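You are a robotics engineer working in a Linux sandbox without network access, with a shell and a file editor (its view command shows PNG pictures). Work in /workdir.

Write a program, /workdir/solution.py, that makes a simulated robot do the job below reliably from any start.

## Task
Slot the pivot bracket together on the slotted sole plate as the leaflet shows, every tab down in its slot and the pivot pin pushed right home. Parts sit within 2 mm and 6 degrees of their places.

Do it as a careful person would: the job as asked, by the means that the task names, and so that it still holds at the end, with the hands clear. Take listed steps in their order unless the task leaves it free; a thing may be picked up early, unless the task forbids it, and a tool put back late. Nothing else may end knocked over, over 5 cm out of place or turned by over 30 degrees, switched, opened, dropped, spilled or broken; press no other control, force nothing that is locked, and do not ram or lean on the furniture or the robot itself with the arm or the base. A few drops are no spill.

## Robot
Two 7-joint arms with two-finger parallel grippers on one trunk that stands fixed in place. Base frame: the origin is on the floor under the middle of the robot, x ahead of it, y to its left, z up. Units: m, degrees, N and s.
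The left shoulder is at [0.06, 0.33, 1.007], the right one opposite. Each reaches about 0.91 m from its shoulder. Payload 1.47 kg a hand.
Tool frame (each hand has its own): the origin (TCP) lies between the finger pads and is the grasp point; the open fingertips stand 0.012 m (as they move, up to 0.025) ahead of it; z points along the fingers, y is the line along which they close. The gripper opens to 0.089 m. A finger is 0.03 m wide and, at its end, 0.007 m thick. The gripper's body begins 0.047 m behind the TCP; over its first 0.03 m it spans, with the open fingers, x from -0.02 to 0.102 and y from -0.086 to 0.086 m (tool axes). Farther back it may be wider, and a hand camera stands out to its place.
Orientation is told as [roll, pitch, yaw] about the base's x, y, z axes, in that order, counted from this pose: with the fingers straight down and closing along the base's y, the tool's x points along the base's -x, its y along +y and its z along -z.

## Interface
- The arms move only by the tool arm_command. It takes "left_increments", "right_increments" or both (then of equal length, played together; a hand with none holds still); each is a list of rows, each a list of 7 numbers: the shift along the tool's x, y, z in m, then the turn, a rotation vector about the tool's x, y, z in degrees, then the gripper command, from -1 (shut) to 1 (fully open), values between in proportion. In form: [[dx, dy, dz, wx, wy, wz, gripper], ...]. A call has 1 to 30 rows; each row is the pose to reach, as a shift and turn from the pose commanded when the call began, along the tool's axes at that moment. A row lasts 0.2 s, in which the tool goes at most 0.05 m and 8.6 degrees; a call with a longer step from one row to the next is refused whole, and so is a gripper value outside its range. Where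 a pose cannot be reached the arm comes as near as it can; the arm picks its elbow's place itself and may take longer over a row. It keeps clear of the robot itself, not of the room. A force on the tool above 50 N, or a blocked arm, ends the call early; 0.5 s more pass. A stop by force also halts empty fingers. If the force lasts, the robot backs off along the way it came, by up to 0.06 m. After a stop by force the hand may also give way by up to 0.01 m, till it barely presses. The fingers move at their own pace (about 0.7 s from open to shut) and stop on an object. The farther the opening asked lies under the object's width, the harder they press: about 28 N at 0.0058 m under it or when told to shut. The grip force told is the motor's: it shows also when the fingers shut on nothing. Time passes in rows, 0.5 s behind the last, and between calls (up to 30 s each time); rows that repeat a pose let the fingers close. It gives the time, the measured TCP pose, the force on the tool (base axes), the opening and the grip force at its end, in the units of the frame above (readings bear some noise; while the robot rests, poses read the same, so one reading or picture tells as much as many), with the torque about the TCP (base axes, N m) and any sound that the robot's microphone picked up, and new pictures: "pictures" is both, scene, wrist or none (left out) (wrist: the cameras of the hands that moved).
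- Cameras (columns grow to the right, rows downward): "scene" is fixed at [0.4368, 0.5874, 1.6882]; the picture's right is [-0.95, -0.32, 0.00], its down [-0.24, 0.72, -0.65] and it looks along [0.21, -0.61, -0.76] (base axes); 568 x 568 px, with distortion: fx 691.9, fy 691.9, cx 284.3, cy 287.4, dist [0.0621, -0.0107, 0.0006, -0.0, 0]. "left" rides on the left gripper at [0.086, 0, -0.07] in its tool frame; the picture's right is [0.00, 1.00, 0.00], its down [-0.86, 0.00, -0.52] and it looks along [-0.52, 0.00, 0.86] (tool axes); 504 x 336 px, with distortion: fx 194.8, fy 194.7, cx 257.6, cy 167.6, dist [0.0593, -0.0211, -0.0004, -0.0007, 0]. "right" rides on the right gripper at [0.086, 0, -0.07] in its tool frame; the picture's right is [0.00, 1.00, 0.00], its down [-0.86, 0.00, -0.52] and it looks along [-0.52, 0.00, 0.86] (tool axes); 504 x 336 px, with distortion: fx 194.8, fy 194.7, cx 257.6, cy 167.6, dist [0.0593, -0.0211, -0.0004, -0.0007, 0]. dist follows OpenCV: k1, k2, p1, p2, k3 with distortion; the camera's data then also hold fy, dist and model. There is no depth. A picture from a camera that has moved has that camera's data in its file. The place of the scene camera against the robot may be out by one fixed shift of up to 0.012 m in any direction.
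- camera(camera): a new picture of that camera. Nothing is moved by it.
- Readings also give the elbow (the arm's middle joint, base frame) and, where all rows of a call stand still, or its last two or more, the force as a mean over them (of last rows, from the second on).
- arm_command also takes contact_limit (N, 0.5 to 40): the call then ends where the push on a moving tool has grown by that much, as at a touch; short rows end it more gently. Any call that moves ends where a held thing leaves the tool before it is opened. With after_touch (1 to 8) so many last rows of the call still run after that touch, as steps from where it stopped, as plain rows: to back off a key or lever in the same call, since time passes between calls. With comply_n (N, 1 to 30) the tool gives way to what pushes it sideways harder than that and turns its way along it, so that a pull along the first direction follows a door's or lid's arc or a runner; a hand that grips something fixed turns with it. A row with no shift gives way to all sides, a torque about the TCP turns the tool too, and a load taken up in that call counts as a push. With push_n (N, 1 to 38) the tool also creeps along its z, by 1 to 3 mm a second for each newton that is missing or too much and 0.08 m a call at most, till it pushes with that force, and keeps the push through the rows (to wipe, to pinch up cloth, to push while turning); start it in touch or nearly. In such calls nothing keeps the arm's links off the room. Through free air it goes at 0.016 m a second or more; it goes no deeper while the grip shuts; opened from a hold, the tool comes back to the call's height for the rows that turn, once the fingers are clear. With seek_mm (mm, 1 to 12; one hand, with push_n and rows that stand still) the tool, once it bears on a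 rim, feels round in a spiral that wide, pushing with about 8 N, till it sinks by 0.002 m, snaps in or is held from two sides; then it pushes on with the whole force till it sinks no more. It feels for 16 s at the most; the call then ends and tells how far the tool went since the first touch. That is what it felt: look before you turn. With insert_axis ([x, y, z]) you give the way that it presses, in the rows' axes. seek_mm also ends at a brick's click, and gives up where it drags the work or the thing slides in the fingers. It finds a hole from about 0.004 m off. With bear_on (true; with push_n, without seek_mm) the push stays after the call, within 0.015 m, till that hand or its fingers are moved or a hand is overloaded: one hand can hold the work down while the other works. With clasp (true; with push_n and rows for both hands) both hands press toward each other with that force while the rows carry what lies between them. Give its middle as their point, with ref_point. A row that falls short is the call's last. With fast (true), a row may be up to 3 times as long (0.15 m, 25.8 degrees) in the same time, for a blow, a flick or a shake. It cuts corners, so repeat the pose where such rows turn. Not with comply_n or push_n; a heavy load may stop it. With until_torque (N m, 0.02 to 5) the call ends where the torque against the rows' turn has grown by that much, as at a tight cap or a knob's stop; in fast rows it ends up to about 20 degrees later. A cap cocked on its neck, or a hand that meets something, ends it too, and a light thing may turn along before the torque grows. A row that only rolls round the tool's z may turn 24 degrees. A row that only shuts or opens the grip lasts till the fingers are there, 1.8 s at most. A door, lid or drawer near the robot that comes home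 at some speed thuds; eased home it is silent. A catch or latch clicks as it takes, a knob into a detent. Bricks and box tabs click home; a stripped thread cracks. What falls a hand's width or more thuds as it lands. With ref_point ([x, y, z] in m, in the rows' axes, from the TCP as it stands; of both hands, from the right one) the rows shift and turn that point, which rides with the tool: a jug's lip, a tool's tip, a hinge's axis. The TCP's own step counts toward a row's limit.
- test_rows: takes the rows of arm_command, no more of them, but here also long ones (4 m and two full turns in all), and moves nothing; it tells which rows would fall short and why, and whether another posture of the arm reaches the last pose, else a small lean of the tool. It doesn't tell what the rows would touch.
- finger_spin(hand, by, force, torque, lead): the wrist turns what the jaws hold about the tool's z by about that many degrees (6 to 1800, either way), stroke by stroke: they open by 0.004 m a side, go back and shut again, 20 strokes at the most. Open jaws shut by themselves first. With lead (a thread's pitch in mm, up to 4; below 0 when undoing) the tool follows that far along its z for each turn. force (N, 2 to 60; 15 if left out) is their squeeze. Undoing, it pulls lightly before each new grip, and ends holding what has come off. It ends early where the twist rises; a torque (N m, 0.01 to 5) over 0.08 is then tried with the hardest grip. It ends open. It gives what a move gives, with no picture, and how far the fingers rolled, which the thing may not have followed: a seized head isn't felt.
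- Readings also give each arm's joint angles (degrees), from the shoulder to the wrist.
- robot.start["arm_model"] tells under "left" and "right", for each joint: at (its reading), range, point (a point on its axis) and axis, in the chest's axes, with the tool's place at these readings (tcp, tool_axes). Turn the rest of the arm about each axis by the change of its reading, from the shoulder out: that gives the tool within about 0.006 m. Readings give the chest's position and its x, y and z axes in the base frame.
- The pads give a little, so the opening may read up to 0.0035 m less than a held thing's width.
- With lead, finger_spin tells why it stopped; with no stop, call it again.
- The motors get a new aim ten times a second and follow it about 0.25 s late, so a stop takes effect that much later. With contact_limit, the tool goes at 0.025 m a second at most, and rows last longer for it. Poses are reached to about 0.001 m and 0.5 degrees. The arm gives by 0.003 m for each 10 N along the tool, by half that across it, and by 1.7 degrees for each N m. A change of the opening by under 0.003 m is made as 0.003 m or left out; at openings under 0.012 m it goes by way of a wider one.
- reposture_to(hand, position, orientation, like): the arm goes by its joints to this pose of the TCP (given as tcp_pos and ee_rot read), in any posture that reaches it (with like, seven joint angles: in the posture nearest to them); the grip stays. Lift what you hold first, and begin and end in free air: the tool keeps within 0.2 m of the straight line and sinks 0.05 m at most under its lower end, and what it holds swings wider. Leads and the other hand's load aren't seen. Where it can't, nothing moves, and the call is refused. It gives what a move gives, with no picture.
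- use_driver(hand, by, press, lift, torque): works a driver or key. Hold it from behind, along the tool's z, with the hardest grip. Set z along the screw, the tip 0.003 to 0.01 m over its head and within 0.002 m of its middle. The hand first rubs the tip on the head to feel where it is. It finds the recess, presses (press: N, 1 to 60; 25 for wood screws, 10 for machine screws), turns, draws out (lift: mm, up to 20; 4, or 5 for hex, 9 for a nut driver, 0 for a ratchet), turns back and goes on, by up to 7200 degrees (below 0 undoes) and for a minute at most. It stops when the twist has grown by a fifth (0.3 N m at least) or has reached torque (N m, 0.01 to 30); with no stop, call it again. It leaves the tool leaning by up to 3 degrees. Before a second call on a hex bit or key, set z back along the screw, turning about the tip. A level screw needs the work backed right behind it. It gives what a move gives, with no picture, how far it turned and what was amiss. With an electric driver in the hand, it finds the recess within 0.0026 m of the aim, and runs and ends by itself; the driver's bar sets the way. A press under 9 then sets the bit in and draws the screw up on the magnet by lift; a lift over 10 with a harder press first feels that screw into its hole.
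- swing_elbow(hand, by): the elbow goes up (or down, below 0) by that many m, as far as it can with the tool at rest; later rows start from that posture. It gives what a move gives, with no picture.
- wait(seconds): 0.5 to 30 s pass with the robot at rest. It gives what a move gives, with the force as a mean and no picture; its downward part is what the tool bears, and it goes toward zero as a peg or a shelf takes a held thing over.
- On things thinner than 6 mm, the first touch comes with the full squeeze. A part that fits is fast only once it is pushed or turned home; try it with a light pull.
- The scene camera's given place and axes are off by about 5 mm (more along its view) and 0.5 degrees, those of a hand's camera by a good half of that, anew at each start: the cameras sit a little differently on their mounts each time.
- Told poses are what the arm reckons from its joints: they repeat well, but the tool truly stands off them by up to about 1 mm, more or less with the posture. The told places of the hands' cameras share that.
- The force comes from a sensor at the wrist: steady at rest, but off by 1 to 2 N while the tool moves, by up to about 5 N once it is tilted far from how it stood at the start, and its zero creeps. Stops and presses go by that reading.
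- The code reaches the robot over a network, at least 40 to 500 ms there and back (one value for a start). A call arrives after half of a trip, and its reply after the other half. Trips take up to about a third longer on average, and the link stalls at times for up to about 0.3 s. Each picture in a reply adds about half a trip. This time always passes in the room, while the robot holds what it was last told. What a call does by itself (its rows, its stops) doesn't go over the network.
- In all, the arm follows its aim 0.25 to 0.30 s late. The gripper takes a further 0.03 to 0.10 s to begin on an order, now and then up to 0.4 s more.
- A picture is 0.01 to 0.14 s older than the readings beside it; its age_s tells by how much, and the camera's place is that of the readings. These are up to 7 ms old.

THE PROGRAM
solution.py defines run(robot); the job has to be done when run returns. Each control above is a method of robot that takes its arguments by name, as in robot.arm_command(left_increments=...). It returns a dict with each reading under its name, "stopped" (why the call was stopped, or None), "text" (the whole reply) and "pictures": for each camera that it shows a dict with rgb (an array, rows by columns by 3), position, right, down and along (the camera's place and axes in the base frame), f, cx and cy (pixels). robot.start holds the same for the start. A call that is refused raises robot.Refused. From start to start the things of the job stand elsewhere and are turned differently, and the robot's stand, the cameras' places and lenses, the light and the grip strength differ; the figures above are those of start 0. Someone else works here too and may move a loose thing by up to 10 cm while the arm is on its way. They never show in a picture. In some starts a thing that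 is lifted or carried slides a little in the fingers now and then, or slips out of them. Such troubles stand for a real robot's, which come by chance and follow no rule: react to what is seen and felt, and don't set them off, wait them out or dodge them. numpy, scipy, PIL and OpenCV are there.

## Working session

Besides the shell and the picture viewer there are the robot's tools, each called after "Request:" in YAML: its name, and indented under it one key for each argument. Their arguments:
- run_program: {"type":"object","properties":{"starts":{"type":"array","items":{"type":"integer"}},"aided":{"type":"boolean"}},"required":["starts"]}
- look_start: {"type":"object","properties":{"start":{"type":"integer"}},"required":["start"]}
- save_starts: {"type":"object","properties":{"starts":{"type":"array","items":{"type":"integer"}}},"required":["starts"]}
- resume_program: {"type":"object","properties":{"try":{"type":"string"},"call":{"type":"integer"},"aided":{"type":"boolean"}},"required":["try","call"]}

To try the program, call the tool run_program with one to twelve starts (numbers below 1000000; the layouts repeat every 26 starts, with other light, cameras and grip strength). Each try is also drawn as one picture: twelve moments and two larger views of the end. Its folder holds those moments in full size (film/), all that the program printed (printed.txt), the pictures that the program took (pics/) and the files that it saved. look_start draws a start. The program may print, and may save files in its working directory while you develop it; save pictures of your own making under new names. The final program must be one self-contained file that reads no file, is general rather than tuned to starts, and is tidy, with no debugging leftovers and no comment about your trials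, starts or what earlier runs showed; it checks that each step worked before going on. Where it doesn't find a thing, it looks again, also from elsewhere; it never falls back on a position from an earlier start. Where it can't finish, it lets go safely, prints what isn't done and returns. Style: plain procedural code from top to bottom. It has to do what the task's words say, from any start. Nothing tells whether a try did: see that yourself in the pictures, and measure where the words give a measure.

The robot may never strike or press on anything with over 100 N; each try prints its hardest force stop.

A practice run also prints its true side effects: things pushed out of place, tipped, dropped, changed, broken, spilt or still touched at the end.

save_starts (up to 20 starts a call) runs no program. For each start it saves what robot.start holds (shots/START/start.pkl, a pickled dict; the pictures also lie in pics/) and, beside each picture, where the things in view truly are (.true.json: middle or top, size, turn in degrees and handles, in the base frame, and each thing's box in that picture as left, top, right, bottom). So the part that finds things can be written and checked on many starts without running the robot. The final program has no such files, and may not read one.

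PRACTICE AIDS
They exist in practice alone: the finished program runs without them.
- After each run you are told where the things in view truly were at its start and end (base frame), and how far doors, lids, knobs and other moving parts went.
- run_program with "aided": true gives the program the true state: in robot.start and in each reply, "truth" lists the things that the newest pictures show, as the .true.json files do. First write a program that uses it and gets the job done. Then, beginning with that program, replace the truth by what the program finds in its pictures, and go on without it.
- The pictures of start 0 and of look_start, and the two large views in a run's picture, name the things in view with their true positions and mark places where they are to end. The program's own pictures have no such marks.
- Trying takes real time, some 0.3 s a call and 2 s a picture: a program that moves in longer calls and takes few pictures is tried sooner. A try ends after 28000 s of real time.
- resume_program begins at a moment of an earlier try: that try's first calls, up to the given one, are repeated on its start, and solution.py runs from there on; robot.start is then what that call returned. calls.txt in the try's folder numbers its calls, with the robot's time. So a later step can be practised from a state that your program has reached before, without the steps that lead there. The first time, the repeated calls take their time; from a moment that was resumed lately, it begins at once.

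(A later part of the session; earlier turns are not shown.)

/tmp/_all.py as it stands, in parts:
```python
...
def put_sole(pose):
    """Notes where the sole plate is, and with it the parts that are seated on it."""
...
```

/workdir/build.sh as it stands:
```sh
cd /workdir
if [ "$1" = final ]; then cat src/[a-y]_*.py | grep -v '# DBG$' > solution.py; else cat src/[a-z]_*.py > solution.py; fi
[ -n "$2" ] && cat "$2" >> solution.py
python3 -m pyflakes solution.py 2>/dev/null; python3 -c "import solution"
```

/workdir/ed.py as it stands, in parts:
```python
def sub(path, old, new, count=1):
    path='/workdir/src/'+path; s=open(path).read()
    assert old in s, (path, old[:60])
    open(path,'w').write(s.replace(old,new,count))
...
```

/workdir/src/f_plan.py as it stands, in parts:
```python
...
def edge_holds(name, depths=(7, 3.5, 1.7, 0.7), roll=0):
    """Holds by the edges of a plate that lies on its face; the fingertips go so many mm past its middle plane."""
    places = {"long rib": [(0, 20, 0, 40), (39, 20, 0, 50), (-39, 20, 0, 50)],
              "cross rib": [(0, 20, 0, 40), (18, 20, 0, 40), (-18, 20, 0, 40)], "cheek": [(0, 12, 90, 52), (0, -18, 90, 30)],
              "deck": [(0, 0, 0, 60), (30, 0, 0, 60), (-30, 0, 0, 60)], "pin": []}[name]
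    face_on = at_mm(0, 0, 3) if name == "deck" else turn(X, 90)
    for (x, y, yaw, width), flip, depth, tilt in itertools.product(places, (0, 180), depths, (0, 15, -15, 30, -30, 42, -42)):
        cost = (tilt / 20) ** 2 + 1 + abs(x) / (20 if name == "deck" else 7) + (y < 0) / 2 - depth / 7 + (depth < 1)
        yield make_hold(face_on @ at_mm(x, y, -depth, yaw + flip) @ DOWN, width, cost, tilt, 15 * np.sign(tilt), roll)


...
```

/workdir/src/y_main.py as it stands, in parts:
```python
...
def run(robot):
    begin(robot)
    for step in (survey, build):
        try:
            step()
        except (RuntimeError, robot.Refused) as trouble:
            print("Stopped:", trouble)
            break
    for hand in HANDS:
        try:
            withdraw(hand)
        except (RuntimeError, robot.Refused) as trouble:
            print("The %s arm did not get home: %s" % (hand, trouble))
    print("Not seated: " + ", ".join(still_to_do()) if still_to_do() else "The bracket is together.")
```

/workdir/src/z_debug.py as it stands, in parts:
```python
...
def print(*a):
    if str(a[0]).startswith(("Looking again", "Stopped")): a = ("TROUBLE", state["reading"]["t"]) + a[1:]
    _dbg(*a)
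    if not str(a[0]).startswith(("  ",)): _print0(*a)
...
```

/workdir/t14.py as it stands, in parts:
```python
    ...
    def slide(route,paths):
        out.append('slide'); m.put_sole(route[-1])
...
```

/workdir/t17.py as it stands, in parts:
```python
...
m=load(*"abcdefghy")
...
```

```bash
cd /workdir && export OMP_NUM_THREADS=1 && python3 - <<'E'
from ed import *
sub('f_plan.py','''"deck": [(0, 0, 0, 60), (30, 0, 0, 60), (-30, 0, 0, 60)], "pin": []}[name]''','''"deck": [(0, 0, 0, 60), (30, 0, 0, 60), (-30, 0, 0, 60)]}.get(name, [])''')
E
diff src_v53/f_plan.py src/f_plan.py | head -150; diff src_v53/y_main.py src/y_main.py; cat t10.py; cat t17.py | head -40
```

```text
11,14c11,22
< def make_hold(tips, width, cost, tilt=0, along=0):
<     """A hold from the pose of the fingertips in the part's frame; the tool leans by the tilt in the plane of its pads."""
<     return dict(tool=tips @ turn(Y, tilt) @ shift(along * MM, 0, -finger_tip(width * MM)),
<                 width=width * MM, least=(width - 2) * MM, opening=width * MM + PLAY, cost=cost)
---
> def make_hold(tips, width, cost, tilt=0, along=0, roll=0):
>     """A hold from the pose of the fingertips in the part's frame.
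> 
>     The tool leans by the tilt in the plane of its pads, and by the roll across it, so that they meet the part askew.
>     """
>     sin, cos = abs(np.sin(roll * DEG)), np.cos(roll * DEG)
>     if width > 24:
>         tips, width = tips @ turn(X, roll) @ at_mm(0, 0, width / 2 * sin), width * cos + 5 * sin
>     else:
>         tips = tips @ at_mm(0, 0, -8) @ turn(X, roll) @ at_mm(0, 0, 8)
>     return dict(tool=tips @ turn(Y, tilt) @ shift(along * MM, 0, -finger_tip(width * MM)), cost=cost + abs(roll) / 10,
>                 width=width * MM, least=(width - 2 - 10 * sin) * MM, opening=width * MM + PLAY + 0.015 * sin * (width == 5))
36,38c44,56
< def spare_holds(name):
<     """Holds for a part that lies astray: off its middle, less deep, from another side, or by the edges of one that lies flat."""
<     face_on = turn(X, 90)
---
> def edge_holds(name, depths=(7, 3.5, 1.7, 0.7), roll=0):
>     """Holds by the edges of a plate that lies on its face; the fingertips go so many mm past its middle plane."""
>     places = {"long rib": [(0, 20, 0, 40), (39, 20, 0, 50), (-39, 20, 0, 50)],
>               "cross rib": [(0, 20, 0, 40), (18, 20, 0, 40), (-18, 20, 0, 40)], "cheek": [(0, 12, 90, 52), (0, -18, 90, 30)],
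>               "deck": [(0, 0, 0, 60), (30, 0, 0, 60), (-30, 0, 0, 60)]}.get(name, [])
>     face_on = at_mm(0, 0, 3) if name == "deck" else turn(X, 90)
>     for (x, y, yaw, width), flip, depth, tilt in itertools.product(places, (0, 180), depths, (0, 15, -15, 30, -30, 42, -42)):
>         cost = (tilt / 20) ** 2 + 1 + abs(x) / (20 if name == "deck" else 7) + (y < 0) / 2 - depth / 7 + (depth < 1)
>         yield make_hold(face_on @ at_mm(x, y, -depth, yaw + flip) @ DOWN, width, cost, tilt, 15 * np.sign(tilt), roll)
> 
> 
> def spare_holds(name, roll=0):
>     """Holds for a part that lies astray: off its middle, less deep, from another side or by its edges."""
40c58
<         corner, cost = -15 * np.sign(tilt), (tilt / 20) ** 2
---
>         rise, cost = 15 * abs(np.sin(tilt * DEG)), (tilt / 20) ** 2
43,44c61,62
<                 tips = at_mm(x, 0, 20) @ turn(X, over) @ at_mm(0, 0, 15 * abs(np.sin(tilt * DEG)) - 6) @ DOWN
<                 yield make_hold(tips, 5, cost + 0.5 + abs(x) / 40 + over / 180, tilt)
---
>                 tips = at_mm(x, 0, 20) @ turn(X, over) @ at_mm(0, 0, rise - 6) @ DOWN
>                 yield make_hold(tips, 5, cost + 0.5 + abs(x) / 40 + over / 180, tilt, roll=roll)
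47,50c65
<                 yield make_hold(at_mm(0, 0, z) @ turn(Y, side + tilt) @ DOWN, 5, 1.5)
<         if name == "deck":
<             for x, z in itertools.product((0, 30, -30), (-4, 0.8)):
<                 yield make_hold(at_mm(x, 0, z) @ DOWN, 60, cost + 1 + abs(x) / 20 + z / 5, tilt, -corner)
---
>                 yield make_hold(at_mm(0, 0, z) @ turn(Y, side + tilt) @ DOWN, 5, 1.5, roll=roll)
53,59c68,69
<                 tips = at_mm(x, 0, 15 * abs(np.sin(tilt * DEG)) - depth, yaw) @ DOWN
<                 yield make_hold(tips, width, cost + 1.5 - yaw / 180 + max(0, -x) / 40, tilt)
<         edges = {"long rib": [(0, 20, 0, 40), (39, 20, 0, 50), (-39, 20, 0, 50)], "cross rib": [(0, 20, 0, 40)],
<                  "cheek": [(0, 12, 90, 52), (0, -18, 90, 30)]}.get(name, ())
<         for (x, z, yaw, width), flip, depth in itertools.product(edges, (0, 180), (7, 1.7)):
<             tips = at_mm(x, depth, z) @ face_on @ turn(Z, yaw + flip) @ DOWN
<             yield make_hold(tips, width, cost + 1 + abs(x) / 7 + (z < 0) / 2 - depth / 7, tilt, -corner)
---
>                 yield make_hold(at_mm(x, 0, rise - depth, yaw) @ DOWN, width, cost + 1.5 - yaw / 180 + max(0, -x) / 40, tilt, roll=roll)
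>     yield from edge_holds(name, roll=roll)
116c126
<             if cost < best[0] and clearance(carry(tools[k], hand_points(hold["width"])), things, 0.002) > 0.0008:
---
>             if cost < best[0] and clearance(carry(tools[k], hand_points(hold["width"])), things, 0.002) > 0.0005:
190c200
< def relay_way(part, goals):
---
> def relay_way(part, goals, picks=None):
193,196c203,206
<     picks = {hand: [(hold, *best_pick(hand, part, hold)) for hold in picking_holds(part)] for hand in HANDS}
<     puts = {hand: [(hold, *best_goal(hand, part, hold, goals)) for hold in holds(part)] for hand in HANDS}
<     pairs = [(give["cost"] + first + take["cost"] + last, hand, give, pose, take, goal) for hand in HANDS
<              for give, first, pose in picks[hand] for take, last, goal in puts[other_hand(hand)] if first + last < np.inf]
---
>     picks = picks or {hand: [(hold, *best_pick(hand, part, hold)) for hold in picking_holds(part)] for hand in HANDS}
>     puts = {hand: [(hold, *best_goal(other_hand(hand), part, hold, goals)) for hold in holds(part)] for hand in picks}
>     pairs = [(give["cost"] + first + take["cost"] + last, hand, give, pose, take, goal) for hand in picks
>              for give, first, pose in picks[hand] for take, last, goal in puts[hand] if first + last < np.inf]
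222c232
<     """The roomiest poses in which a part can be left on the bench when it is tilted like the attitude."""
---
>     """Poses in which a part can be left on the bench when it is tilted like the attitude, the roomiest first."""
224c234
<     places = [resting(name, spot, turn(Z, yaw) @ attitude) for spot in free_spots(part, count=60) for yaw in range(0, 360, 30)]
---
>     places = [resting(name, spot, turn(Z, yaw) @ attitude) for spot in free_spots(part, count=150) for yaw in range(0, 360, 30)]
228c238
<     return [places[k] for k in np.argsort(-rooms, kind="stable")[:18] if rooms[k] > 0.009]
---
>     return [places[k] for k in np.argsort(-rooms, kind="stable") if rooms[k] > 0.009]
19c19
<         goal = best_pick(hand, part, hold, free_places(part, held_pose(hand)))[1]
---
>         goal = best_pick(hand, part, hold, free_places(part, held_pose(hand))[:40])[1]
74,79d73
< def laying_way(part):
<     """A way to lay a stray part on the open bench, or None; no part is moved like this more than twice."""
<     part["moves"] += 1
<     return easiest(ways_to(part, free_places(part, part["pose"]))) if part["moves"] < 3 else None
< 
< 
107c101
<         carry_out(way)
---
>         (drag if "tools" in way else carry_out)(way)
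"""offline: play the whole plan on true layouts"""
from dev import *
import time,sys
m=load(*"abcdefghy")
m.print=lambda *a:None
for n in map(int,sys.argv[1:]):
    fake_world(m,n); S=m.state; out=[]
    def carry_out(w):
        p=w['part']; p['pose']=w['goal']
        on=m.is_on_plate(w['goal'][:3,3])
        if on: p['seat']=m.inverse(m.sole_pose())@w['goal']
        out.append('%s%s%s:%.1f'%(p['name'][:2] ,'' if on else '>','R' if 'meeting' in w else '',w['cost']))
    def slide(route,paths):
        out.append('slide(%.2f %.2f %d)'%(*route[-1][:2,3],m.heading(route[-1]))); m.put_sole(route[-1])
    m.carry_out=carry_out; m.slide_plate=slide; t=time.time()
    while m.still_to_do() and m.next_step(): pass
    print(n,' '.join(out),'LEFT '+str(m.still_to_do()) if m.still_to_do() else '','%ds'%(time.time()-t),flush=True)
"""offline: play on from the last look of runs"""
from dev import *
import time,sys
m=load(*"abcdefghy")
m.print=lambda *a:None
for arg in sys.argv[1:]:
    run,k=(arg.split(':')+['-1'])[:2]
    V=restore(m,run,int(k)); S=m.state; out=[]
    for t in S['things']: t['known']=True; t['moves']=0
    S['bosses_were_in']=True
    def carry_out(w):
        p=w['part']; p['pose']=w['goal']; on=m.is_on_plate(w['goal'][:3,3])
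        if on: p['seat']=m.inverse(m.sole_pose())@w['goal']
        elif p['name']!='boss': p['astray']=True
        out.append('%s%s%s[%s w%d]:%.1f'%(p['name'][:2] ,'' if on else '>','R' if 'meeting' in w else '',w['hand'][0],round(w['hold']['width']*1e3),w['cost']))
    m.carry_out=carry_out; t=time.time()
    while m.still_to_do() and len(out)<20 and m.next_step(): pass
    print(run,' '.join(out),'LEFT '+str(m.still_to_do()) if m.still_to_do() else '','%ds'%(time.time()-t),flush=True)
```

```bash
cd /workdir && grep -v '^      ' runs/056_start320/log.txt | tail -30 | cut -c1-200; echo; grep -v '^      ' runs/056_start317/log.txt | tail -32 | cut -c1-200
```

```text
   still boss 0.8 318 [-0.17  0.47 -0.95  0.04 -0.15  0.  ]
   still long rib 0.74 334 [-0.01 -0.48 -0.65 -0.2  -0.18  0.03]
   still long rib 0.74 336 [ 0.15 -0.02 -0.72 -0.36 -0.49 -0.35]
   still cross rib 0.72 492 [-0.28  0.34  0.13 -0.22  0.46 -0.38]
   still cross rib 0.78 493 [-0.15  0.4  -0.07  0.58 -0.44  0.06]
   still deck 0.69 1437 [ 0.17 -0.02 -0.17  0.77  0.08 -0.05]
   still cheek 0.7 841 [ 0.18 -0.2   0.38 -0.42 -0.55  0.18]
   still cheek 0.72 829 [ 0.35 -0.18  0.26  0.13 -0.23  0.01]
   == pin right [ 0.585 -0.362  0.764] lean 0 w 0.024 cost 1.8 to [ 0.669 -0.09   0.822]
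   part fit pin 0.46 139 [-0.8   0.49 -0.08 -0.   -0.   -0.08]
   carry heights [6, 84] goal 32 via [ 0.628 -0.19 ]
   sole fit 0.8 1065 [ 0.07 -0.2   0.3   0.08 -0.1  -0.1 ]
  hold pin 2 0.67 161 [ 0.95 -0.67 -0.37  0.03  0.8   0.39]
   held fit pin 0.55 96 [-0.14 -0.1  -0.3  -0.   -0.74 -0.  ]
   sole fit 0.73 682 [ 0.08 -0.57 -0.17  0.04 -0.14  0.01]
   in pin right 0 [-1.96 -0.75 -0.2  -0.28 -0.3   0.34]
   seat fit pin 0.66 93 [-1.71  0.06 -0.24 -0.   -0.64  0.3 ] [np.float64(0.47), None, np.float64(0.89), None]
   still boss 0.81 322 [-0.43 -0.91 -1.25 -0.63 -0.52 -0.  ]
   still boss 0.76 322 [-0.01  0.56 -1.08 -0.07  0.04 -0.  ]
   still boss 0.84 401 [ 0.54 -0.11 -0.65  0.12 -0.9  -0.  ]
   still boss 0.82 320 [-0.36  0.56 -0.69 -0.05 -0.19 -0.  ]
   still long rib 0.75 380 [ 0.37 -0.25 -0.1   0.32 -0.15 -0.05]
   still long rib 0.76 327 [ 0.25  0.97 -0.24  0.56 -0.08 -0.03]
   still cross rib 0.72 496 [ 0.09  0.19  0.02  0.4   0.47 -0.11]
   still cross rib 0.78 505 [-0.2   0.4   0.17  0.78 -0.48 -0.1 ]
   still deck 0.71 1305 [ 0.48 -0.    0.38  0.36  0.02 -0.11]
   still cheek 0.66 721 [ 0.03 -0.63  0.46  0.67  0.5   0.03]
   still cheek 0.7 696 [ 0.5  -0.59  0.64  0.89 -0.67 -0.13]
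   still pin 0.69 522 [-0.83 -0.09 -1.1   0.    0.29  0.61]
The bracket is together.

   by joints left 909.1 [ -4. -18.  -1. 131.  -0.  67.   0.] [0.    0.001 0.   ] [ 0.41 -0.17 -0.54  0.    0.   -0.03] None
   sole fit 0.84 1138 [-0.36 -0.49  1.25 -0.08  0.08  0.16]
  hold pin 2 0.75 174 [ 0.6  -0.43  0.02 -0.    0.34 -0.16]
   held fit pin 0.66 88 [-0.1  -0.07 -0.78 -0.   -0.61 -0.14]
   sole fit 0.7 655 [-0.45  0.69 -0.28 -0.07  0.09  0.06]
   by joints left 924.0 [ 64.  27.   1. 113. -85.  86. 137.] [-0.002  0.013  0.01 ] [ 0.32 -0.14 -0.16 -0.24  0.02 -0.06] None
   by joints left 930.6 [ -4. -18.  -0. 131.  -0.  67.   0.] [-0.     0.001 -0.   ] [ 0.38  0.23  0.15 -0.1   0.1  -0.13] None
   sole fit 0.75 1109 [ 0.4  -0.72  1.62 -0.11  0.12  0.14]
  hold pin 2 0.77 176 [ 0.48 -0.08 -2.15  0.01 -3.08  0.01]
   by joints left 937.0 [ 66.  27.  -1. 112. -85.  85. 136.] [-0.003  0.011  0.01 ] [ 0.66 -0.27  0.18  0.03  0.22 -0.1 ] None
   by joints left 943.6 [ -4. -18.  -0. 131.  -0.  67.   0.] [-0.  0.  0.] [ 0.02 -0.2   0.16 -0.1  -0.   -0.03] None
   sole fit 0.78 1127 [ 0.78 -0.78  1.66 -0.14  0.22  0.06]
  hold pin 2 0.78 175 [ 0.2   0.04 -0.1   0.   -0.73  0.04]
   held fit pin 0.72 89 [ 0.2   0.01 -0.41 -0.    0.4   0.  ]
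   sole fit 0.58 647 [ 0.24 -0.2  -0.17 -0.01  0.18 -0.08]
   in pin right 1 [-1.16 -0.42 -0.22  0.1  -0.07  0.1 ]
   seat fit pin 0.66 90 [-1.53  0.44 -0.15 -0.   -0.67 -0.12] [None, np.float64(0.78), None, np.float64(0.81)]
   by joints left 996.4 [  0.  10.   9. 120.  69.  40. -70.] [-0.009 -0.001  0.004] [ 0.37  0.19  0.27 -0.11  0.28  0.11] None
   by joints right 1013.1 [ 53.  13.  -5. 117. -70.  41.  70.] [-0.001 -0.01   0.004] [ 0.14  0.05 -0.05  0.14 -0.24 -0.02] None
   still boss 0.72 342 [-0.06 -0.39 -0.79  0.29  0.12 -0.  ]
   still boss 0.78 366 [-0.12 -0.38 -0.71  0.05 -0.45 -0.  ]
   still boss 0.74 322 [-0.28  0.39 -0.84 -0.58 -0.19 -0.  ]
   still boss 0.74 346 [-0.84 -0.3  -1.12 -0.62  0.12  0.  ]
   still long rib 0.68 382 [-0.37 -0.18 -0.2   0.16  0.02  0.2 ]
   still long rib 0.73 398 [-0.18  0.14 -0.15 -0.49 -0.23  0.24]
   still cross rib 0.79 476 [-0.13  0.02 -0.05 -0.32  0.03  0.25]
   still cross rib 0.73 501 [-0.2  -0.59  0.97 -0.01 -0.42  0.18]
   still deck 0.72 1253 [ 0.7  -0.   -0.18 -0.29 -0.05  0.09]
   still cheek 0.71 686 [ 0.27  1.04  0.1  -0.93  0.01  0.16]
   still cheek 0.68 724 [ 0.26  1.03  0.26 -0.6   0.05  0.33]
   still pin 0.61 515 [-1.18  0.24 -0.81 -0.   -0.1   0.26]
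The bracket is together.
```

```bash
cd /workdir && export OMP_NUM_THREADS=1 && python3 - <<'E'
from ed import *
sub('y_main.py','''        try:
            step()
        except (RuntimeError, robot.Refused) as trouble:
            print("Stopped:", trouble)''','''        try:
            step()
        except Exception as trouble:
            __import__("traceback").print_exc()  # DBG
            print("Stopped:", trouble)''')
E
(python3 t17.py 056_start315 056_start316 2>&1 | tail -5 | cut -c1-400) & (python3 t10.py 0 7 10 17 2>&1 | cut -c1-300); wait; cat src/d_move.py | sed -n 1,200p
```

```text
    ~~~~^^^^^^^^
  File "/tmp/_all.py", line 888, in park
    except (RuntimeError, state["robot"].Refused):
                          ^^^^^^^^^^^^^^^^^^^^^^
AttributeError: 'Fake' object has no attribute 'Refused'
0 bo>:0.2 slide(0.67 -0.01 -100) bo:0.5 bo:0.5 bo:0.9 bo:1.2 lo:1.3 lo:3.4 cr:1.1 cr:2.3 de:1.3 ch:3.1 ch:3.2 pi:1.8  16s
7 slide(0.65 0.03 -91) bo:0.6 bo:0.9 bo:1.2 bo:2.3 lo:1.3 lo:2.3 cr:0.9 cr:1.7 de:1.3 ch:3.1 ch:3.4 pi:1.7  13s
10 slide(0.67 -0.14 -51) bo:0.8 bo:1.1 bo:1.4 bo:7.1 lo:1.8 lo:3.5 cr:1.5 cr:3.2 de:1.3 ch:2.9 ch:3.3 pi:2.1  7s
17 bo>:0.2 slide(0.63 -0.03 -92) bo:0.5 bo:0.7 bo:1.0 bo:6.9 lo:1.3 lo:2.6 cr:0.9 cr:2.0 de:1.3 ch:3.1 ch:3.1 pi:1.7  12s

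# ---------------------------------------------------------------- the robot

HANDS = ("left", "right")
HOMES = {"left": (0.44, 0.36), "right": (0.44, -0.3)}
DOWN = frame(np.diag([1.0, -1, -1]))
FULL_OPENING = 0.089
LONGEST_REACH = 0.642
ELBOW_ROOM = 0.125    # between the middle of the elbow and the wall beside the kit
# How far a part may hang down in the fingers once it has slid; so much room is kept between it and the work.
SLIDES = {"boss": 0.012, "long rib": 0.025, "cross rib": 0.02, "deck": 0.018, "cheek": 0.02, "pin": 0.014}
PLAIN_POSTURE = (0, -18, 0, 131, 0, 67, 0)
MOUNT = frame(np.array([Y, -unit([0.8556, 0, 0.5176]), unit([-0.5176, 0, 0.8556])]).T, (0.086, 0, -0.07))
state = {}


def begin(robot):
    state.clear()
    state.update(robot=robot, reading=robot.start, things=[], held={}, grip={}, arm={},
                 bench=0.74, side_fence=-0.47, far_fence=0.82, plate_near=False, bosses_were_in=False, work_in_doubt=False,
                 mount={hand: MOUNT for hand in HANDS}, opening={hand: FULL_OPENING for hand in HANDS})
    for hand in HANDS:
        model = robot.start["arm_model"][hand]
        joints = np.array(model["point"]) + robot.start["chest position"]
        to_tcp = np.array(model["tcp"]) - model["point"][4]
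        length = to_tcp @ unit(model["axis"][6])
        forearm = joints[4] - joints[3]
        state["arm"][hand] = dict(shoulder=joints[0], upper=np.linalg.norm(joints[3] - joints[0]), fore=np.linalg.norm(forearm),
                                  kink=np.arccos(abs(unit(forearm) @ unit(model["axis"][4]))),
                                  wrist_offset=np.sqrt(to_tcp @ to_tcp - length ** 2), tool_length=abs(length))


def tool_pose(hand):
    told = Rotation.from_euler("xyz", state["reading"][hand + "_ee_rot"], degrees=True).as_matrix()
    return frame(told @ np.diag([-1.0, 1, -1]), state["reading"][hand + "_tcp_pos"])


def finger_gap(hand):
    return state["reading"][hand + "_gripper_width"]


def held_pose(hand):
    return tool_pose(hand) @ state["held"][hand][1]


def has_lost_hold(hand):
    return finger_gap(hand) < state["grip"][hand] - 0.003


def to_wrist(hand, pose):
    """The line from the shoulder to the wrist that this tool pose needs."""
    arm, ahead = state["arm"][hand], pose[:3, 2]
    way = pose[:3, 3] - arm["tool_length"] * ahead - arm["shoulder"]
    return way - arm["wrist_offset"] * unit(way - (way @ ahead) * ahead)


def stretch(hand, pose):
    return np.linalg.norm(to_wrist(hand, pose))


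def wrist_and_elbow(hand, pose):
    """With the elbow up: how far the wrist is from straight, where it would flip over (degrees), and the elbow's place."""
    arm, way = state["arm"][hand], to_wrist(hand, pose)
    distance, along = np.linalg.norm(way), unit(way)
    up = unit(Z - along[2] * along)
    dip = np.arccos(min(1, (distance ** 2 + arm["fore"] ** 2 - arm["upper"] ** 2) / (2 * distance * arm["fore"])))
    down = np.arcsin(-pose[:3, 2] @ (np.cos(dip + arm["kink"]) * up + np.sin(dip + arm["kink"]) * along))
    aside = np.arcsin(np.linalg.det([pose[:3, 2], along, up]))
    return (down + 0.4 * abs(aside)) / DEG, arm["shoulder"] + way - arm["fore"] * (np.cos(dip) * along - np.sin(dip) * up)


def arm_at(hand, angles):
    """The tool's pose, the places of the joints and their axes at these joint angles."""
    model, link = state["robot"].start["arm_model"][hand], shift(state["robot"].start["chest position"])
    places, axes = [], []
    for angle, zero, point, axis in zip(angles, model["at"], np.array(model["point"]), model["axis"]):
        places.append(carry(link, point))
        axes.append(link[:3, :3] @ axis)
        link = link @ shift(point) @ turn(axis, angle - zero) @ shift(-point)
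    return link @ frame(np.transpose(model["tool_axes"]), model["tcp"]), np.array(places), np.array(axes)


def postures(hand, angles, poses, elbow_up=False):
    """Joint angles and elbow places along these tool poses, when the joints move as little as they can."""
    track, elbows = [], []
    for pose in poses:
        for share in (0.5, 1, 1):
            tool, places, axes = arm_at(hand, angles)
            rows = [np.cross(axes, tool[:3, 3] - places).T, axes.T]
            errors = [pose[:3, 3] - tool[:3, 3], untwist(pose @ inverse(tool))[3:]]
            if elbow_up:
                rows.append(0.3 * np.cross(axes, places[3] - places).T * (np.arange(7) < 3))
                errors.append(0.3 * (wrist_and_elbow(hand, pose)[1] - places[3]))
            rows = np.vstack(rows)
            angles = angles + share * np.linalg.solve(rows.T @ rows + 1e-4 * np.eye(7), rows.T @ np.concatenate(errors)) / DEG
        track.append(angles)
        elbows.append(places[3])
    return np.array(track), np.array(elbows)


def bearing(hand, point):
    way = np.asarray(point) - state["arm"][hand]["shoulder"]
    return np.arctan2(way[1], way[0]) / DEG


def lean_and_spin(hand, pose):
    """The tool's lean from straight down (rotation vector) and its roll from camera-outward (degrees)."""
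    axis = np.cross(-Z, pose[:3, 2])
    lean = unit(axis) * np.arccos(np.clip(-pose[2, 2], -1, 1))
    yaw = heading(twist(np.r_[0, 0, 0, -lean]) @ pose)
    return lean, (yaw - bearing(hand, pose[:3, 3]) + 180) % 360 - 180


def tool_at(hand, point, spin=0, lean=(0, 0, 0)):
    return twist(np.r_[point, lean]) @ turn(Z, bearing(hand, point) + spin) @ DOWN


def outward(hand, point, out, aside=0):
    """The lean that points the fingers away from the shoulder and to its left, by so many degrees."""
    return carry(turn(Z, bearing(hand, point)), [aside * DEG, -out * DEG, 0])


def arm_cost(hand, tools):
    """How awkward these tool poses are for the arm; infinite where it cannot take one of them safely."""
    spare = LONGEST_REACH - max(stretch(hand, tool) for tool in tools)
    spin = abs(lean_and_spin(hand, tools[0])[1]) if spare > 0 else np.inf
    if spin > 165:
        return np.inf
    bends, elbows = zip(*(wrist_and_elbow(hand, tool) for tool in tools))
    wrist = state["arm"][hand]["shoulder"] + to_wrist(hand, tools[0])
    crowded = min(np.linalg.norm(point[:2] - HOMES[other_hand(hand)]) for point in (wrist, tools[0][:3, 3])) < 0.25
    cramped = stretch(hand, tools[0]) < 0.3 or min(elbow[1] for elbow in elbows) < state["side_fence"] + ELBOW_ROOM
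    if crowded or cramped or min(bends) < 14:
        return np.inf
    return (spin / 130) ** 4 + (spin / 200) ** 2 + 2 * max(0, 1 - spare / 0.04) ** 2 + max(0, 2 - min(bends) / 15) ** 2


def within_reach(hand, pose):
    """The pose, leant outward about the TCP as far as the arm needs to get there."""
    for out in range(50):
        leant = twist(np.r_[pose[:3, 3], outward(hand, pose[:3, 3], out)]) @ frame(pose[:3, :3])
        if stretch(hand, leant) <= LONGEST_REACH:
            break
    return leant


def send(paths, **options):
    """One call: takes each hand through its poses. Returns why it stopped early, or None."""
    for hand, poses in paths.items():
        origin = inverse(tool_pose(hand))
        grip = float(np.clip(2 * state["opening"][hand] / FULL_OPENING - 1, -1, 1))
        options[hand + "_increments"] = [[*(untwist(origin @ pose) / [1, 1, 1, DEG, DEG, DEG]).tolist(), grip]
                                         for pose in poses]
    state["reading"] = state["robot"].arm_command(**options)
    state["work_in_doubt"] |= "thud" in str(state["reading"].get("heard"))
    if any(has_lost_hold(hand) for hand in state["held"]):
        raise RuntimeError("a part slipped out of the fingers")
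    return state["reading"]["stopped"]


def rows_through(hand, corners, step=0.035):
    """Poses that lead from the tool's place through the corners in straight lines, one for each row."""
    poses, last = [], tool_pose(hand)
    for corner in corners:
        distance, angle = apart(last, corner)
        count = int(max(distance / step, angle / 7)) + 1
        poses += [between(last, corner, (k + 1) / count) for k in range(count)]
        last = corner
    return poses


def rows_off_wall(hand, poses, limit):
    """How many of these poses the arm passes before its elbow comes nearer to the wall than the limit."""
    near = postures(hand, state["reading"][hand + "_joint angles"], poses)[1][:, 1] < limit
    return near.argmax() if near.any() else len(poses)


def follow(hand, corners, step=0.035, **options):
    """Goes through the poses in straight lines. Returns why it stopped early, or None."""
    poses = rows_through(hand, corners, step)
    limit = min(state["side_fence"] + ELBOW_ROOM - 0.017, state["reading"][hand + "_elbow"][1] - 0.005)
    while poses:
        count = rows_off_wall(hand, poses[:30], limit)
        if not count:
            state["reading"] = state["robot"].swing_elbow(hand=hand, by=0.12)
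            print("   elbow swung", state["reading"]["t"], state["reading"][hand + "_elbow"], state["reading"]["stopped"])  # DBG
            count = rows_off_wall(hand, poses[:30], limit)
        if not count:
            return "the elbow would meet the wall"
        distance, angle = apart(tool_pose(hand), poses[0])
        stopped = "fell behind" if distance > 0.049 or angle > 8.5 else send({hand: poses[:count]}, **options)
        if stopped:
            return stopped
        poses = poses[count:]
    return None


def set_fingers(openings):
    state["opening"].update(openings)
    return send({hand: [tool_pose(hand)] * 2 for hand in openings})
```

```bash
cd /workdir && export OMP_NUM_THREADS=1 && python3 - <<'E'
s=open('t17.py').read()
s=s.replace("    m.carry_out=carry_out; t=time.time()","""    def slide(route,paths): out.append('slide'); m.put_sole(route[-1])
    def drag(w): out.append('drag'); w['part']['pose']=w['goal']
    m.slide_plate=slide; m.drag=drag
    m.carry_out=carry_out; t=time.time()""")
open('t17.py','w').write(s)
E
(python3 t17.py 056_start315 2>&1 | tail -5 | cut -c1-400) & (python3 t17.py 056_start316 2>&1 | tail -5 | cut -c1-400); wait; sed -n 200,440p src/d_move.py
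```

```text
056_start316 bo[r w24]:0.8 bo[r w24]:1.0 lo[l w5]:1.3 lo[l w5]:3.0 cr[l w5]:0.9 cr[r w5]:2.6 de[r w60]:1.4 ch[r w5]:2.9 ch[r w5]:3.1 pi[r w24]:1.8  3s
056_start315 bo>[r w24]:4.0 bo>[l w24]:0.4 slide bo[l w24]:0.6 bo[r w24]:0.9 bo[r w24]:1.0 bo[l w24]:2.7 lo[l w5]:1.2 lo[l w5]:2.5 cr[l w5]:0.9 cr[l w5]:2.0 de[r w60]:1.3 ch[r w5]:3.1 ch[r w5]:3.1 pi[r w24]:1.8  15s
    return send({hand: [tool_pose(hand)] * 2 for hand in openings})


def look(hand):
    """A picture of the hand's camera, placed by the tool's pose and the camera's mount."""
    view = make_view(state["robot"].camera(camera=hand)["pictures"][hand])
    tool = tool_pose(hand)
    view.update(hand=hand, tool=tool, pose=tool @ state["mount"][hand])
    mask_lumps(view, tool, gripper_lumps(finger_gap(hand))[:7])
    return view


# ---------------------------------------------------------------- keeping clear

def hand_points(width):
    """Points all over the hand's surface, in the tool frame."""
    key = "hand %d" % round(width / MM)
    if key not in state:
        points = []
        for lump in gripper_lumps(width):
            for a, b, c in lump[ConvexHull(lump).simplices]:
                count = int(max(np.linalg.norm([b - a, c - a, c - b], axis=1)) / 0.004) + 1
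                u, v = np.array([(i, j) for i in range(count + 1) for j in range(count + 1 - i)]).T / count
                points.append(a + u[:, None] * (b - a) + v[:, None] * (c - a))
        points = np.vstack(points)
        spacing = np.where(points[:, 2:] > -0.02, 0.003, np.where(points[:, 2:] > -0.13, 0.006, 0.02))
        state[key] = points[np.unique(np.c_[np.round(points / spacing), spacing], axis=0, return_index=True)[1]]
    return state[key]


def others_than(*left_out):
    """(shape, pose) of the things that are known to stand on the bench."""
    return [(SHAPES[thing["name"]], thing["pose"]) for thing in state["things"]
            if thing["known"] and not any(thing is other for other in left_out)]


def distances(points, things, far):
    """How far each point is from the nearest of the things, up to `far`."""
    least = np.full(len(points), far)
    low = np.flatnonzero(points[:, 2] < max([pose[2, 3] for _, pose in things], default=0) + 0.06 + far)
    for shape, pose in things:
        near = low[np.abs(points[low, :2] - pose[:2, 3]).max(1) < 0.135 + far]
        for body in shape if len(near) else ():
            local = carry(inverse(pose @ body["place"]), points[near]) / MM
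            boxed = np.clip(local, body["low"], body["high"])
            cells = np.round((boxed[:, :2] - body["corner"]) / CELL).astype(int)
            beside = body["distance"][cells[:, 1], cells[:, 0]]
            least[near] = np.minimum(least[near], np.hypot(np.linalg.norm(local - boxed, axis=1), beside) * MM)
    return least


def clearance(points, things, far=0.03):
    """The least distance from the points to the things and the bench, up to `far`."""
    return min(points[:, 2].min() - state["bench"], distances(points, things, far).min())


def fence_room(points):
    """Room to the wall beside the kit and to the leaflet, which leans back behind the farthest thing."""
    ahead = state["far_fence"] + 0.55 * (points[:, 2] - state["bench"]) - points[:, 0]
    return min(ahead.min(), points[:, 1].min() - state["side_fence"])


def way_up(tool):
    """The steepest direction in the plane of the pads: the way the hand comes to a part and leaves it."""
    return unit(Z - tool[2, 1] * tool[:3, 1])


def backed_off(tool, distance):
    return shift(distance * way_up(tool)) @ tool


def moving_points(hand):
    points = hand_points(max(finger_gap(hand), state["opening"][hand]))
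    if hand in state["held"]:
        part, in_hand = state["held"][hand]
        points = np.vstack([points, carry(in_hand, outline(part["name"]))])
    return points


def swing(hand, start, goal, height):
    """Poses from above the start to above the goal, no lower than the height, never past the wrist's stop."""
    (lean_a, spin_a), (lean_b, spin_b) = lean_and_spin(hand, start), lean_and_spin(hand, goal)
    a, b = (np.r_[pose[:2, 3], max(pose[2, 3], height)] for pose in (start, goal))
    degrees = np.hypot(abs(spin_b - spin_a) + abs(bearing(hand, a) - bearing(hand, b)), np.linalg.norm(lean_b - lean_a) / DEG)
    count = int(max(np.linalg.norm(b - a) / 0.03, degrees / 6.5)) + 1
    return [within_reach(hand, tool_at(hand, a + (b - a) * share, spin_a + (spin_b - spin_a) * share,
                                       lean_a + (lean_b - lean_a) * share)) for share in np.linspace(0, 1, count + 1)]


def crossing(hand, goal):
    """The swing from the tool's place to the goal at the lowest height that clears everything."""
    start, things, points = tool_pose(hand), others_than(), moving_points(hand)
    for height in min(start[2, 3], goal[2, 3]) + np.arange(0, 0.25, 0.015):
        across = swing(hand, start, goal, height)
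        if all(clearance(carry(pose, points), things) > 0.014 for pose in across):
            break
    return across


def move(hand, corners, step=0.035):
    stopped = follow(hand, corners, step)
    distance, angle = apart(tool_pose(hand), corners[-1])
    if stopped or distance > 0.012 or angle > 5:
        raise RuntimeError("a move was cut short (%s)" % (stopped or "out of reach").split(";")[0])


def home_pose(hand):
    return tool_at(hand, (*HOMES[hand], state["bench"] + 0.25))


def well_above(hand, pose):
    return within_reach(hand, raised(pose, max(0, state["bench"] + 0.21 - pose[2, 3])))


def go_by_joints(hand, pose):
    """Rises clear of everything and takes the arm to a high pose by its joints, with the elbow up."""
    if tool_pose(hand)[2, 3] < state["bench"] + 0.2:
        move(hand, [well_above(hand, tool_pose(hand))])
    like = postures(hand, PLAIN_POSTURE, [home_pose(hand)] * 2 + swing(hand, home_pose(hand), pose, 0), elbow_up=True)[0][-1]
    angles = Rotation.from_matrix(pose[:3, :3] @ np.diag([-1.0, 1, -1])).as_euler("xyz", degrees=True)
    state["reading"] = state["robot"].reposture_to(hand=hand, position=pose[:3, 3].tolist(), orientation=angles.tolist(),
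                                                   like=like.tolist())


def park(*hands):
    for hand in hands:
        if apart(tool_pose(hand), home_pose(hand))[0] > 0.02:
            try:
                go_by_joints(hand, home_pose(hand))
            except (RuntimeError, state["robot"].Refused):
                tool = tool_pose(hand)
                if tool[2, 3] > state["bench"] + 0.18:    # draw away from the other arm before the wrist turns
                    follow(hand, [shift((home_pose(hand) - tool)[:3, 3] / 2) @ tool])
                move(hand, crossing(hand, home_pose(hand)))


def keeps_posture(hand, poses):
    """Whether the arm would pass these poses with its elbow up, clear of the wall and of its joints' stops."""
    track, elbows = postures(hand, state["reading"][hand + "_joint angles"], poses)
    low, high = np.transpose(state["robot"].start["arm_model"][hand]["range"])
    strays = np.linalg.norm(elbows - [wrist_and_elbow(hand, pose)[1] for pose in poses], axis=1)
    off_wall = elbows[:, 1].min() > state["side_fence"] + ELBOW_ROOM
    return strays.max() < 0.08 and off_wall and np.all((track > low) & (track < high))


def travel(hand, goal):
    """Takes the empty hand up, across and down to the goal."""
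    across = crossing(hand, goal)
    if not keeps_posture(hand, rows_through(hand, across + [goal])):
        go_by_joints(hand, well_above(hand, goal))
        print("   by joints", hand, state["reading"]["t"], np.round(state["reading"][hand + "_joint angles"]), np.round(state["reading"][hand + "_elbow"] - wrist_and_elbow(hand, tool_pose(hand))[1], 3), six(tool_pose(hand), well_above(hand, goal)), state["reading"]["stopped"])  # DBG
        across = []
    move(hand, across + [goal])
    if apart(tool_pose(hand), goal)[0] > 0.002:
        move(hand, [goal])


def level_legs(first, last, yaw, share, aside):
    """Poses of a part at height zero, along two straight legs that meet so far along and aside of the direct way."""
    tip = untwist(turn(Z, -yaw) @ frame(last[:3, :3] @ first[:3, :3].T))
    a, b = first[:3, 3] * [1, 1, 0], last[:3, 3] * [1, 1, 0]
    via = a + share * (b - a) + aside * unit(np.cross(Z, b - a))
    legs = []
    for begin, end, since, until in ((a, via, 0, share), (via, b, share, 1)):
        degrees = (until - since) * np.hypot(yaw, np.linalg.norm(tip) / DEG)
        count = int(max(np.linalg.norm(end - begin) / 0.008, degrees / 3)) + 2
        legs.append([shift(point) @ turn(Z, yaw * done) @ twist(tip * done) @ frame(first[:3, :3])
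                     for point, done in zip(np.linspace(begin, end, count), np.linspace(since, until, count))])
    return legs


def clears_if_slid(points, slide, things):
    lowered = np.c_[points[:, :2], np.maximum(points[:, 2] - slide, state["bench"] + 0.002)]
    return distances(lowered, things, 0.004).min() > 0.002


def can_pass(hand, tool):
    """Whether the arm gets through this pose without its wrist flipping over or its elbow nearing the wall."""
    if stretch(hand, tool) > LONGEST_REACH + 0.003:
        return False
    bend, elbow = wrist_and_elbow(hand, tool)
    return bend > 4 and elbow[1] > state["side_fence"] + ELBOW_ROOM - 0.005


def carrying_legs(hand, start, goal):
    """Two level stretches of tool poses that take the held part from over the start to over the goal.

    The way is kept low, short, off the bosses and back from the bench's edge, in case the part is lost on it.
    """
    part, in_hand = state["held"][hand]
    things, points, body = others_than(), moving_points(hand), outline(part["name"])
    work = others_than(*(thing for thing in state["things"] if thing["seat"] is None and thing["name"] not in ("sole", "boss")))
    bosses = np.array([pose[:2, 3] for shape, pose in work if shape is SHAPES["boss"]] + [(0, 0)])
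    margin, shyness = (0.004, 4) if part["name"] == "boss" else (0.006, 0.5)
    first, last = start @ in_hand, goal @ in_hand
    yaw = np.diff([bearing(hand, tool[:3, 3]) + lean_and_spin(hand, tool)[1] for tool in (start, goal)])[0]
    lowest, queue = min(first[2, 3], last[2, 3]), []
    for share, aside in itertools.product((0.15, 0.4, 0.6, 0.85), (0, 0.025, -0.025, 0.05, -0.05, 0.08, -0.08, 0.12, -0.12)):
        legs, risks = level_legs(first, last, yaw, share, aside), []
        for leg in legs:
            gaps = np.array([np.linalg.norm(carry(pose, body[::5])[:, None, :2] - bosses, axis=2).min() for pose in leg])
            brink = np.maximum(0, 0.64 - np.array([pose[0, 3] for pose in leg])) / 0.05
            risks.append(0.015 + apart(leg[0], leg[-1])[0] * np.mean(1 + shyness * (gaps < 0.024) + brink))
        queue.append((0.025 * sum(risks), len(queue), legs, risks, np.zeros(2), 0))
    heapq.heapify(queue)
    while queue:
        cost, index, legs, risks, rises, cleared = heapq.heappop(queue)
        tools = [[raised(pose, lowest + rise) @ inverse(in_hand) for pose in leg] for leg, rise in zip(legs, rises)]
        while cleared < 2 and all(can_pass(hand, tool)
                                  and clears_if_slid(carry(tool @ in_hand, body), SLIDES[part["name"]], work)
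                                  and clears_if_slid(carry(tool @ in_hand, body), SLIDES["boss"], things)
                                  and clearance(carry(tool, points), things, 0.012) > margin
                                  for offset in (0, 2, 1, 3) for tool in tools[cleared][::1 - 2 * cleared][offset::4]):
            cleared += 1
        if cleared == 2:
            return tools
        rises[cleared] += 0.006
        if rises[cleared] < abs(last[2, 3] - first[2, 3]) + 0.12:
            heapq.heappush(queue, (cost + 0.006 * risks[cleared], index, legs, risks, rises, cleared))
    return [swing(hand, start, goal, max(start[2, 3], goal[2, 3]) + 0.08)]


def carry_to(hand, goal, lift):
    """Lifts the held part by so much and brings the tool to the goal."""
    corners = [within_reach(hand, raised(tool_pose(hand), lift))]
    legs = carrying_legs(hand, corners[0], goal)
    print("   carry heights", [round((l[0][2, 3] - corners[0][2, 3]) / MM) for l in legs], "goal %.0f" % ((goal - corners[0])[2, 3] / MM), "via", np.round(legs[0][-1][:2, 3], 3))  # DBG
    for leg in legs:
        move(hand, corners + leg[:1], step=0.01)
        move(hand, leg[2:-1:2] + leg[-1:], step=0.018)
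        corners = []
    if apart(tool_pose(hand), goal)[0] > 0.002:
        move(hand, [goal], step=0.012)


def other_hand(hand):
    return HANDS[hand == "left"]
```

```bash
cd /workdir && sh build.sh dev snip.py
```

```text
(no output)
```

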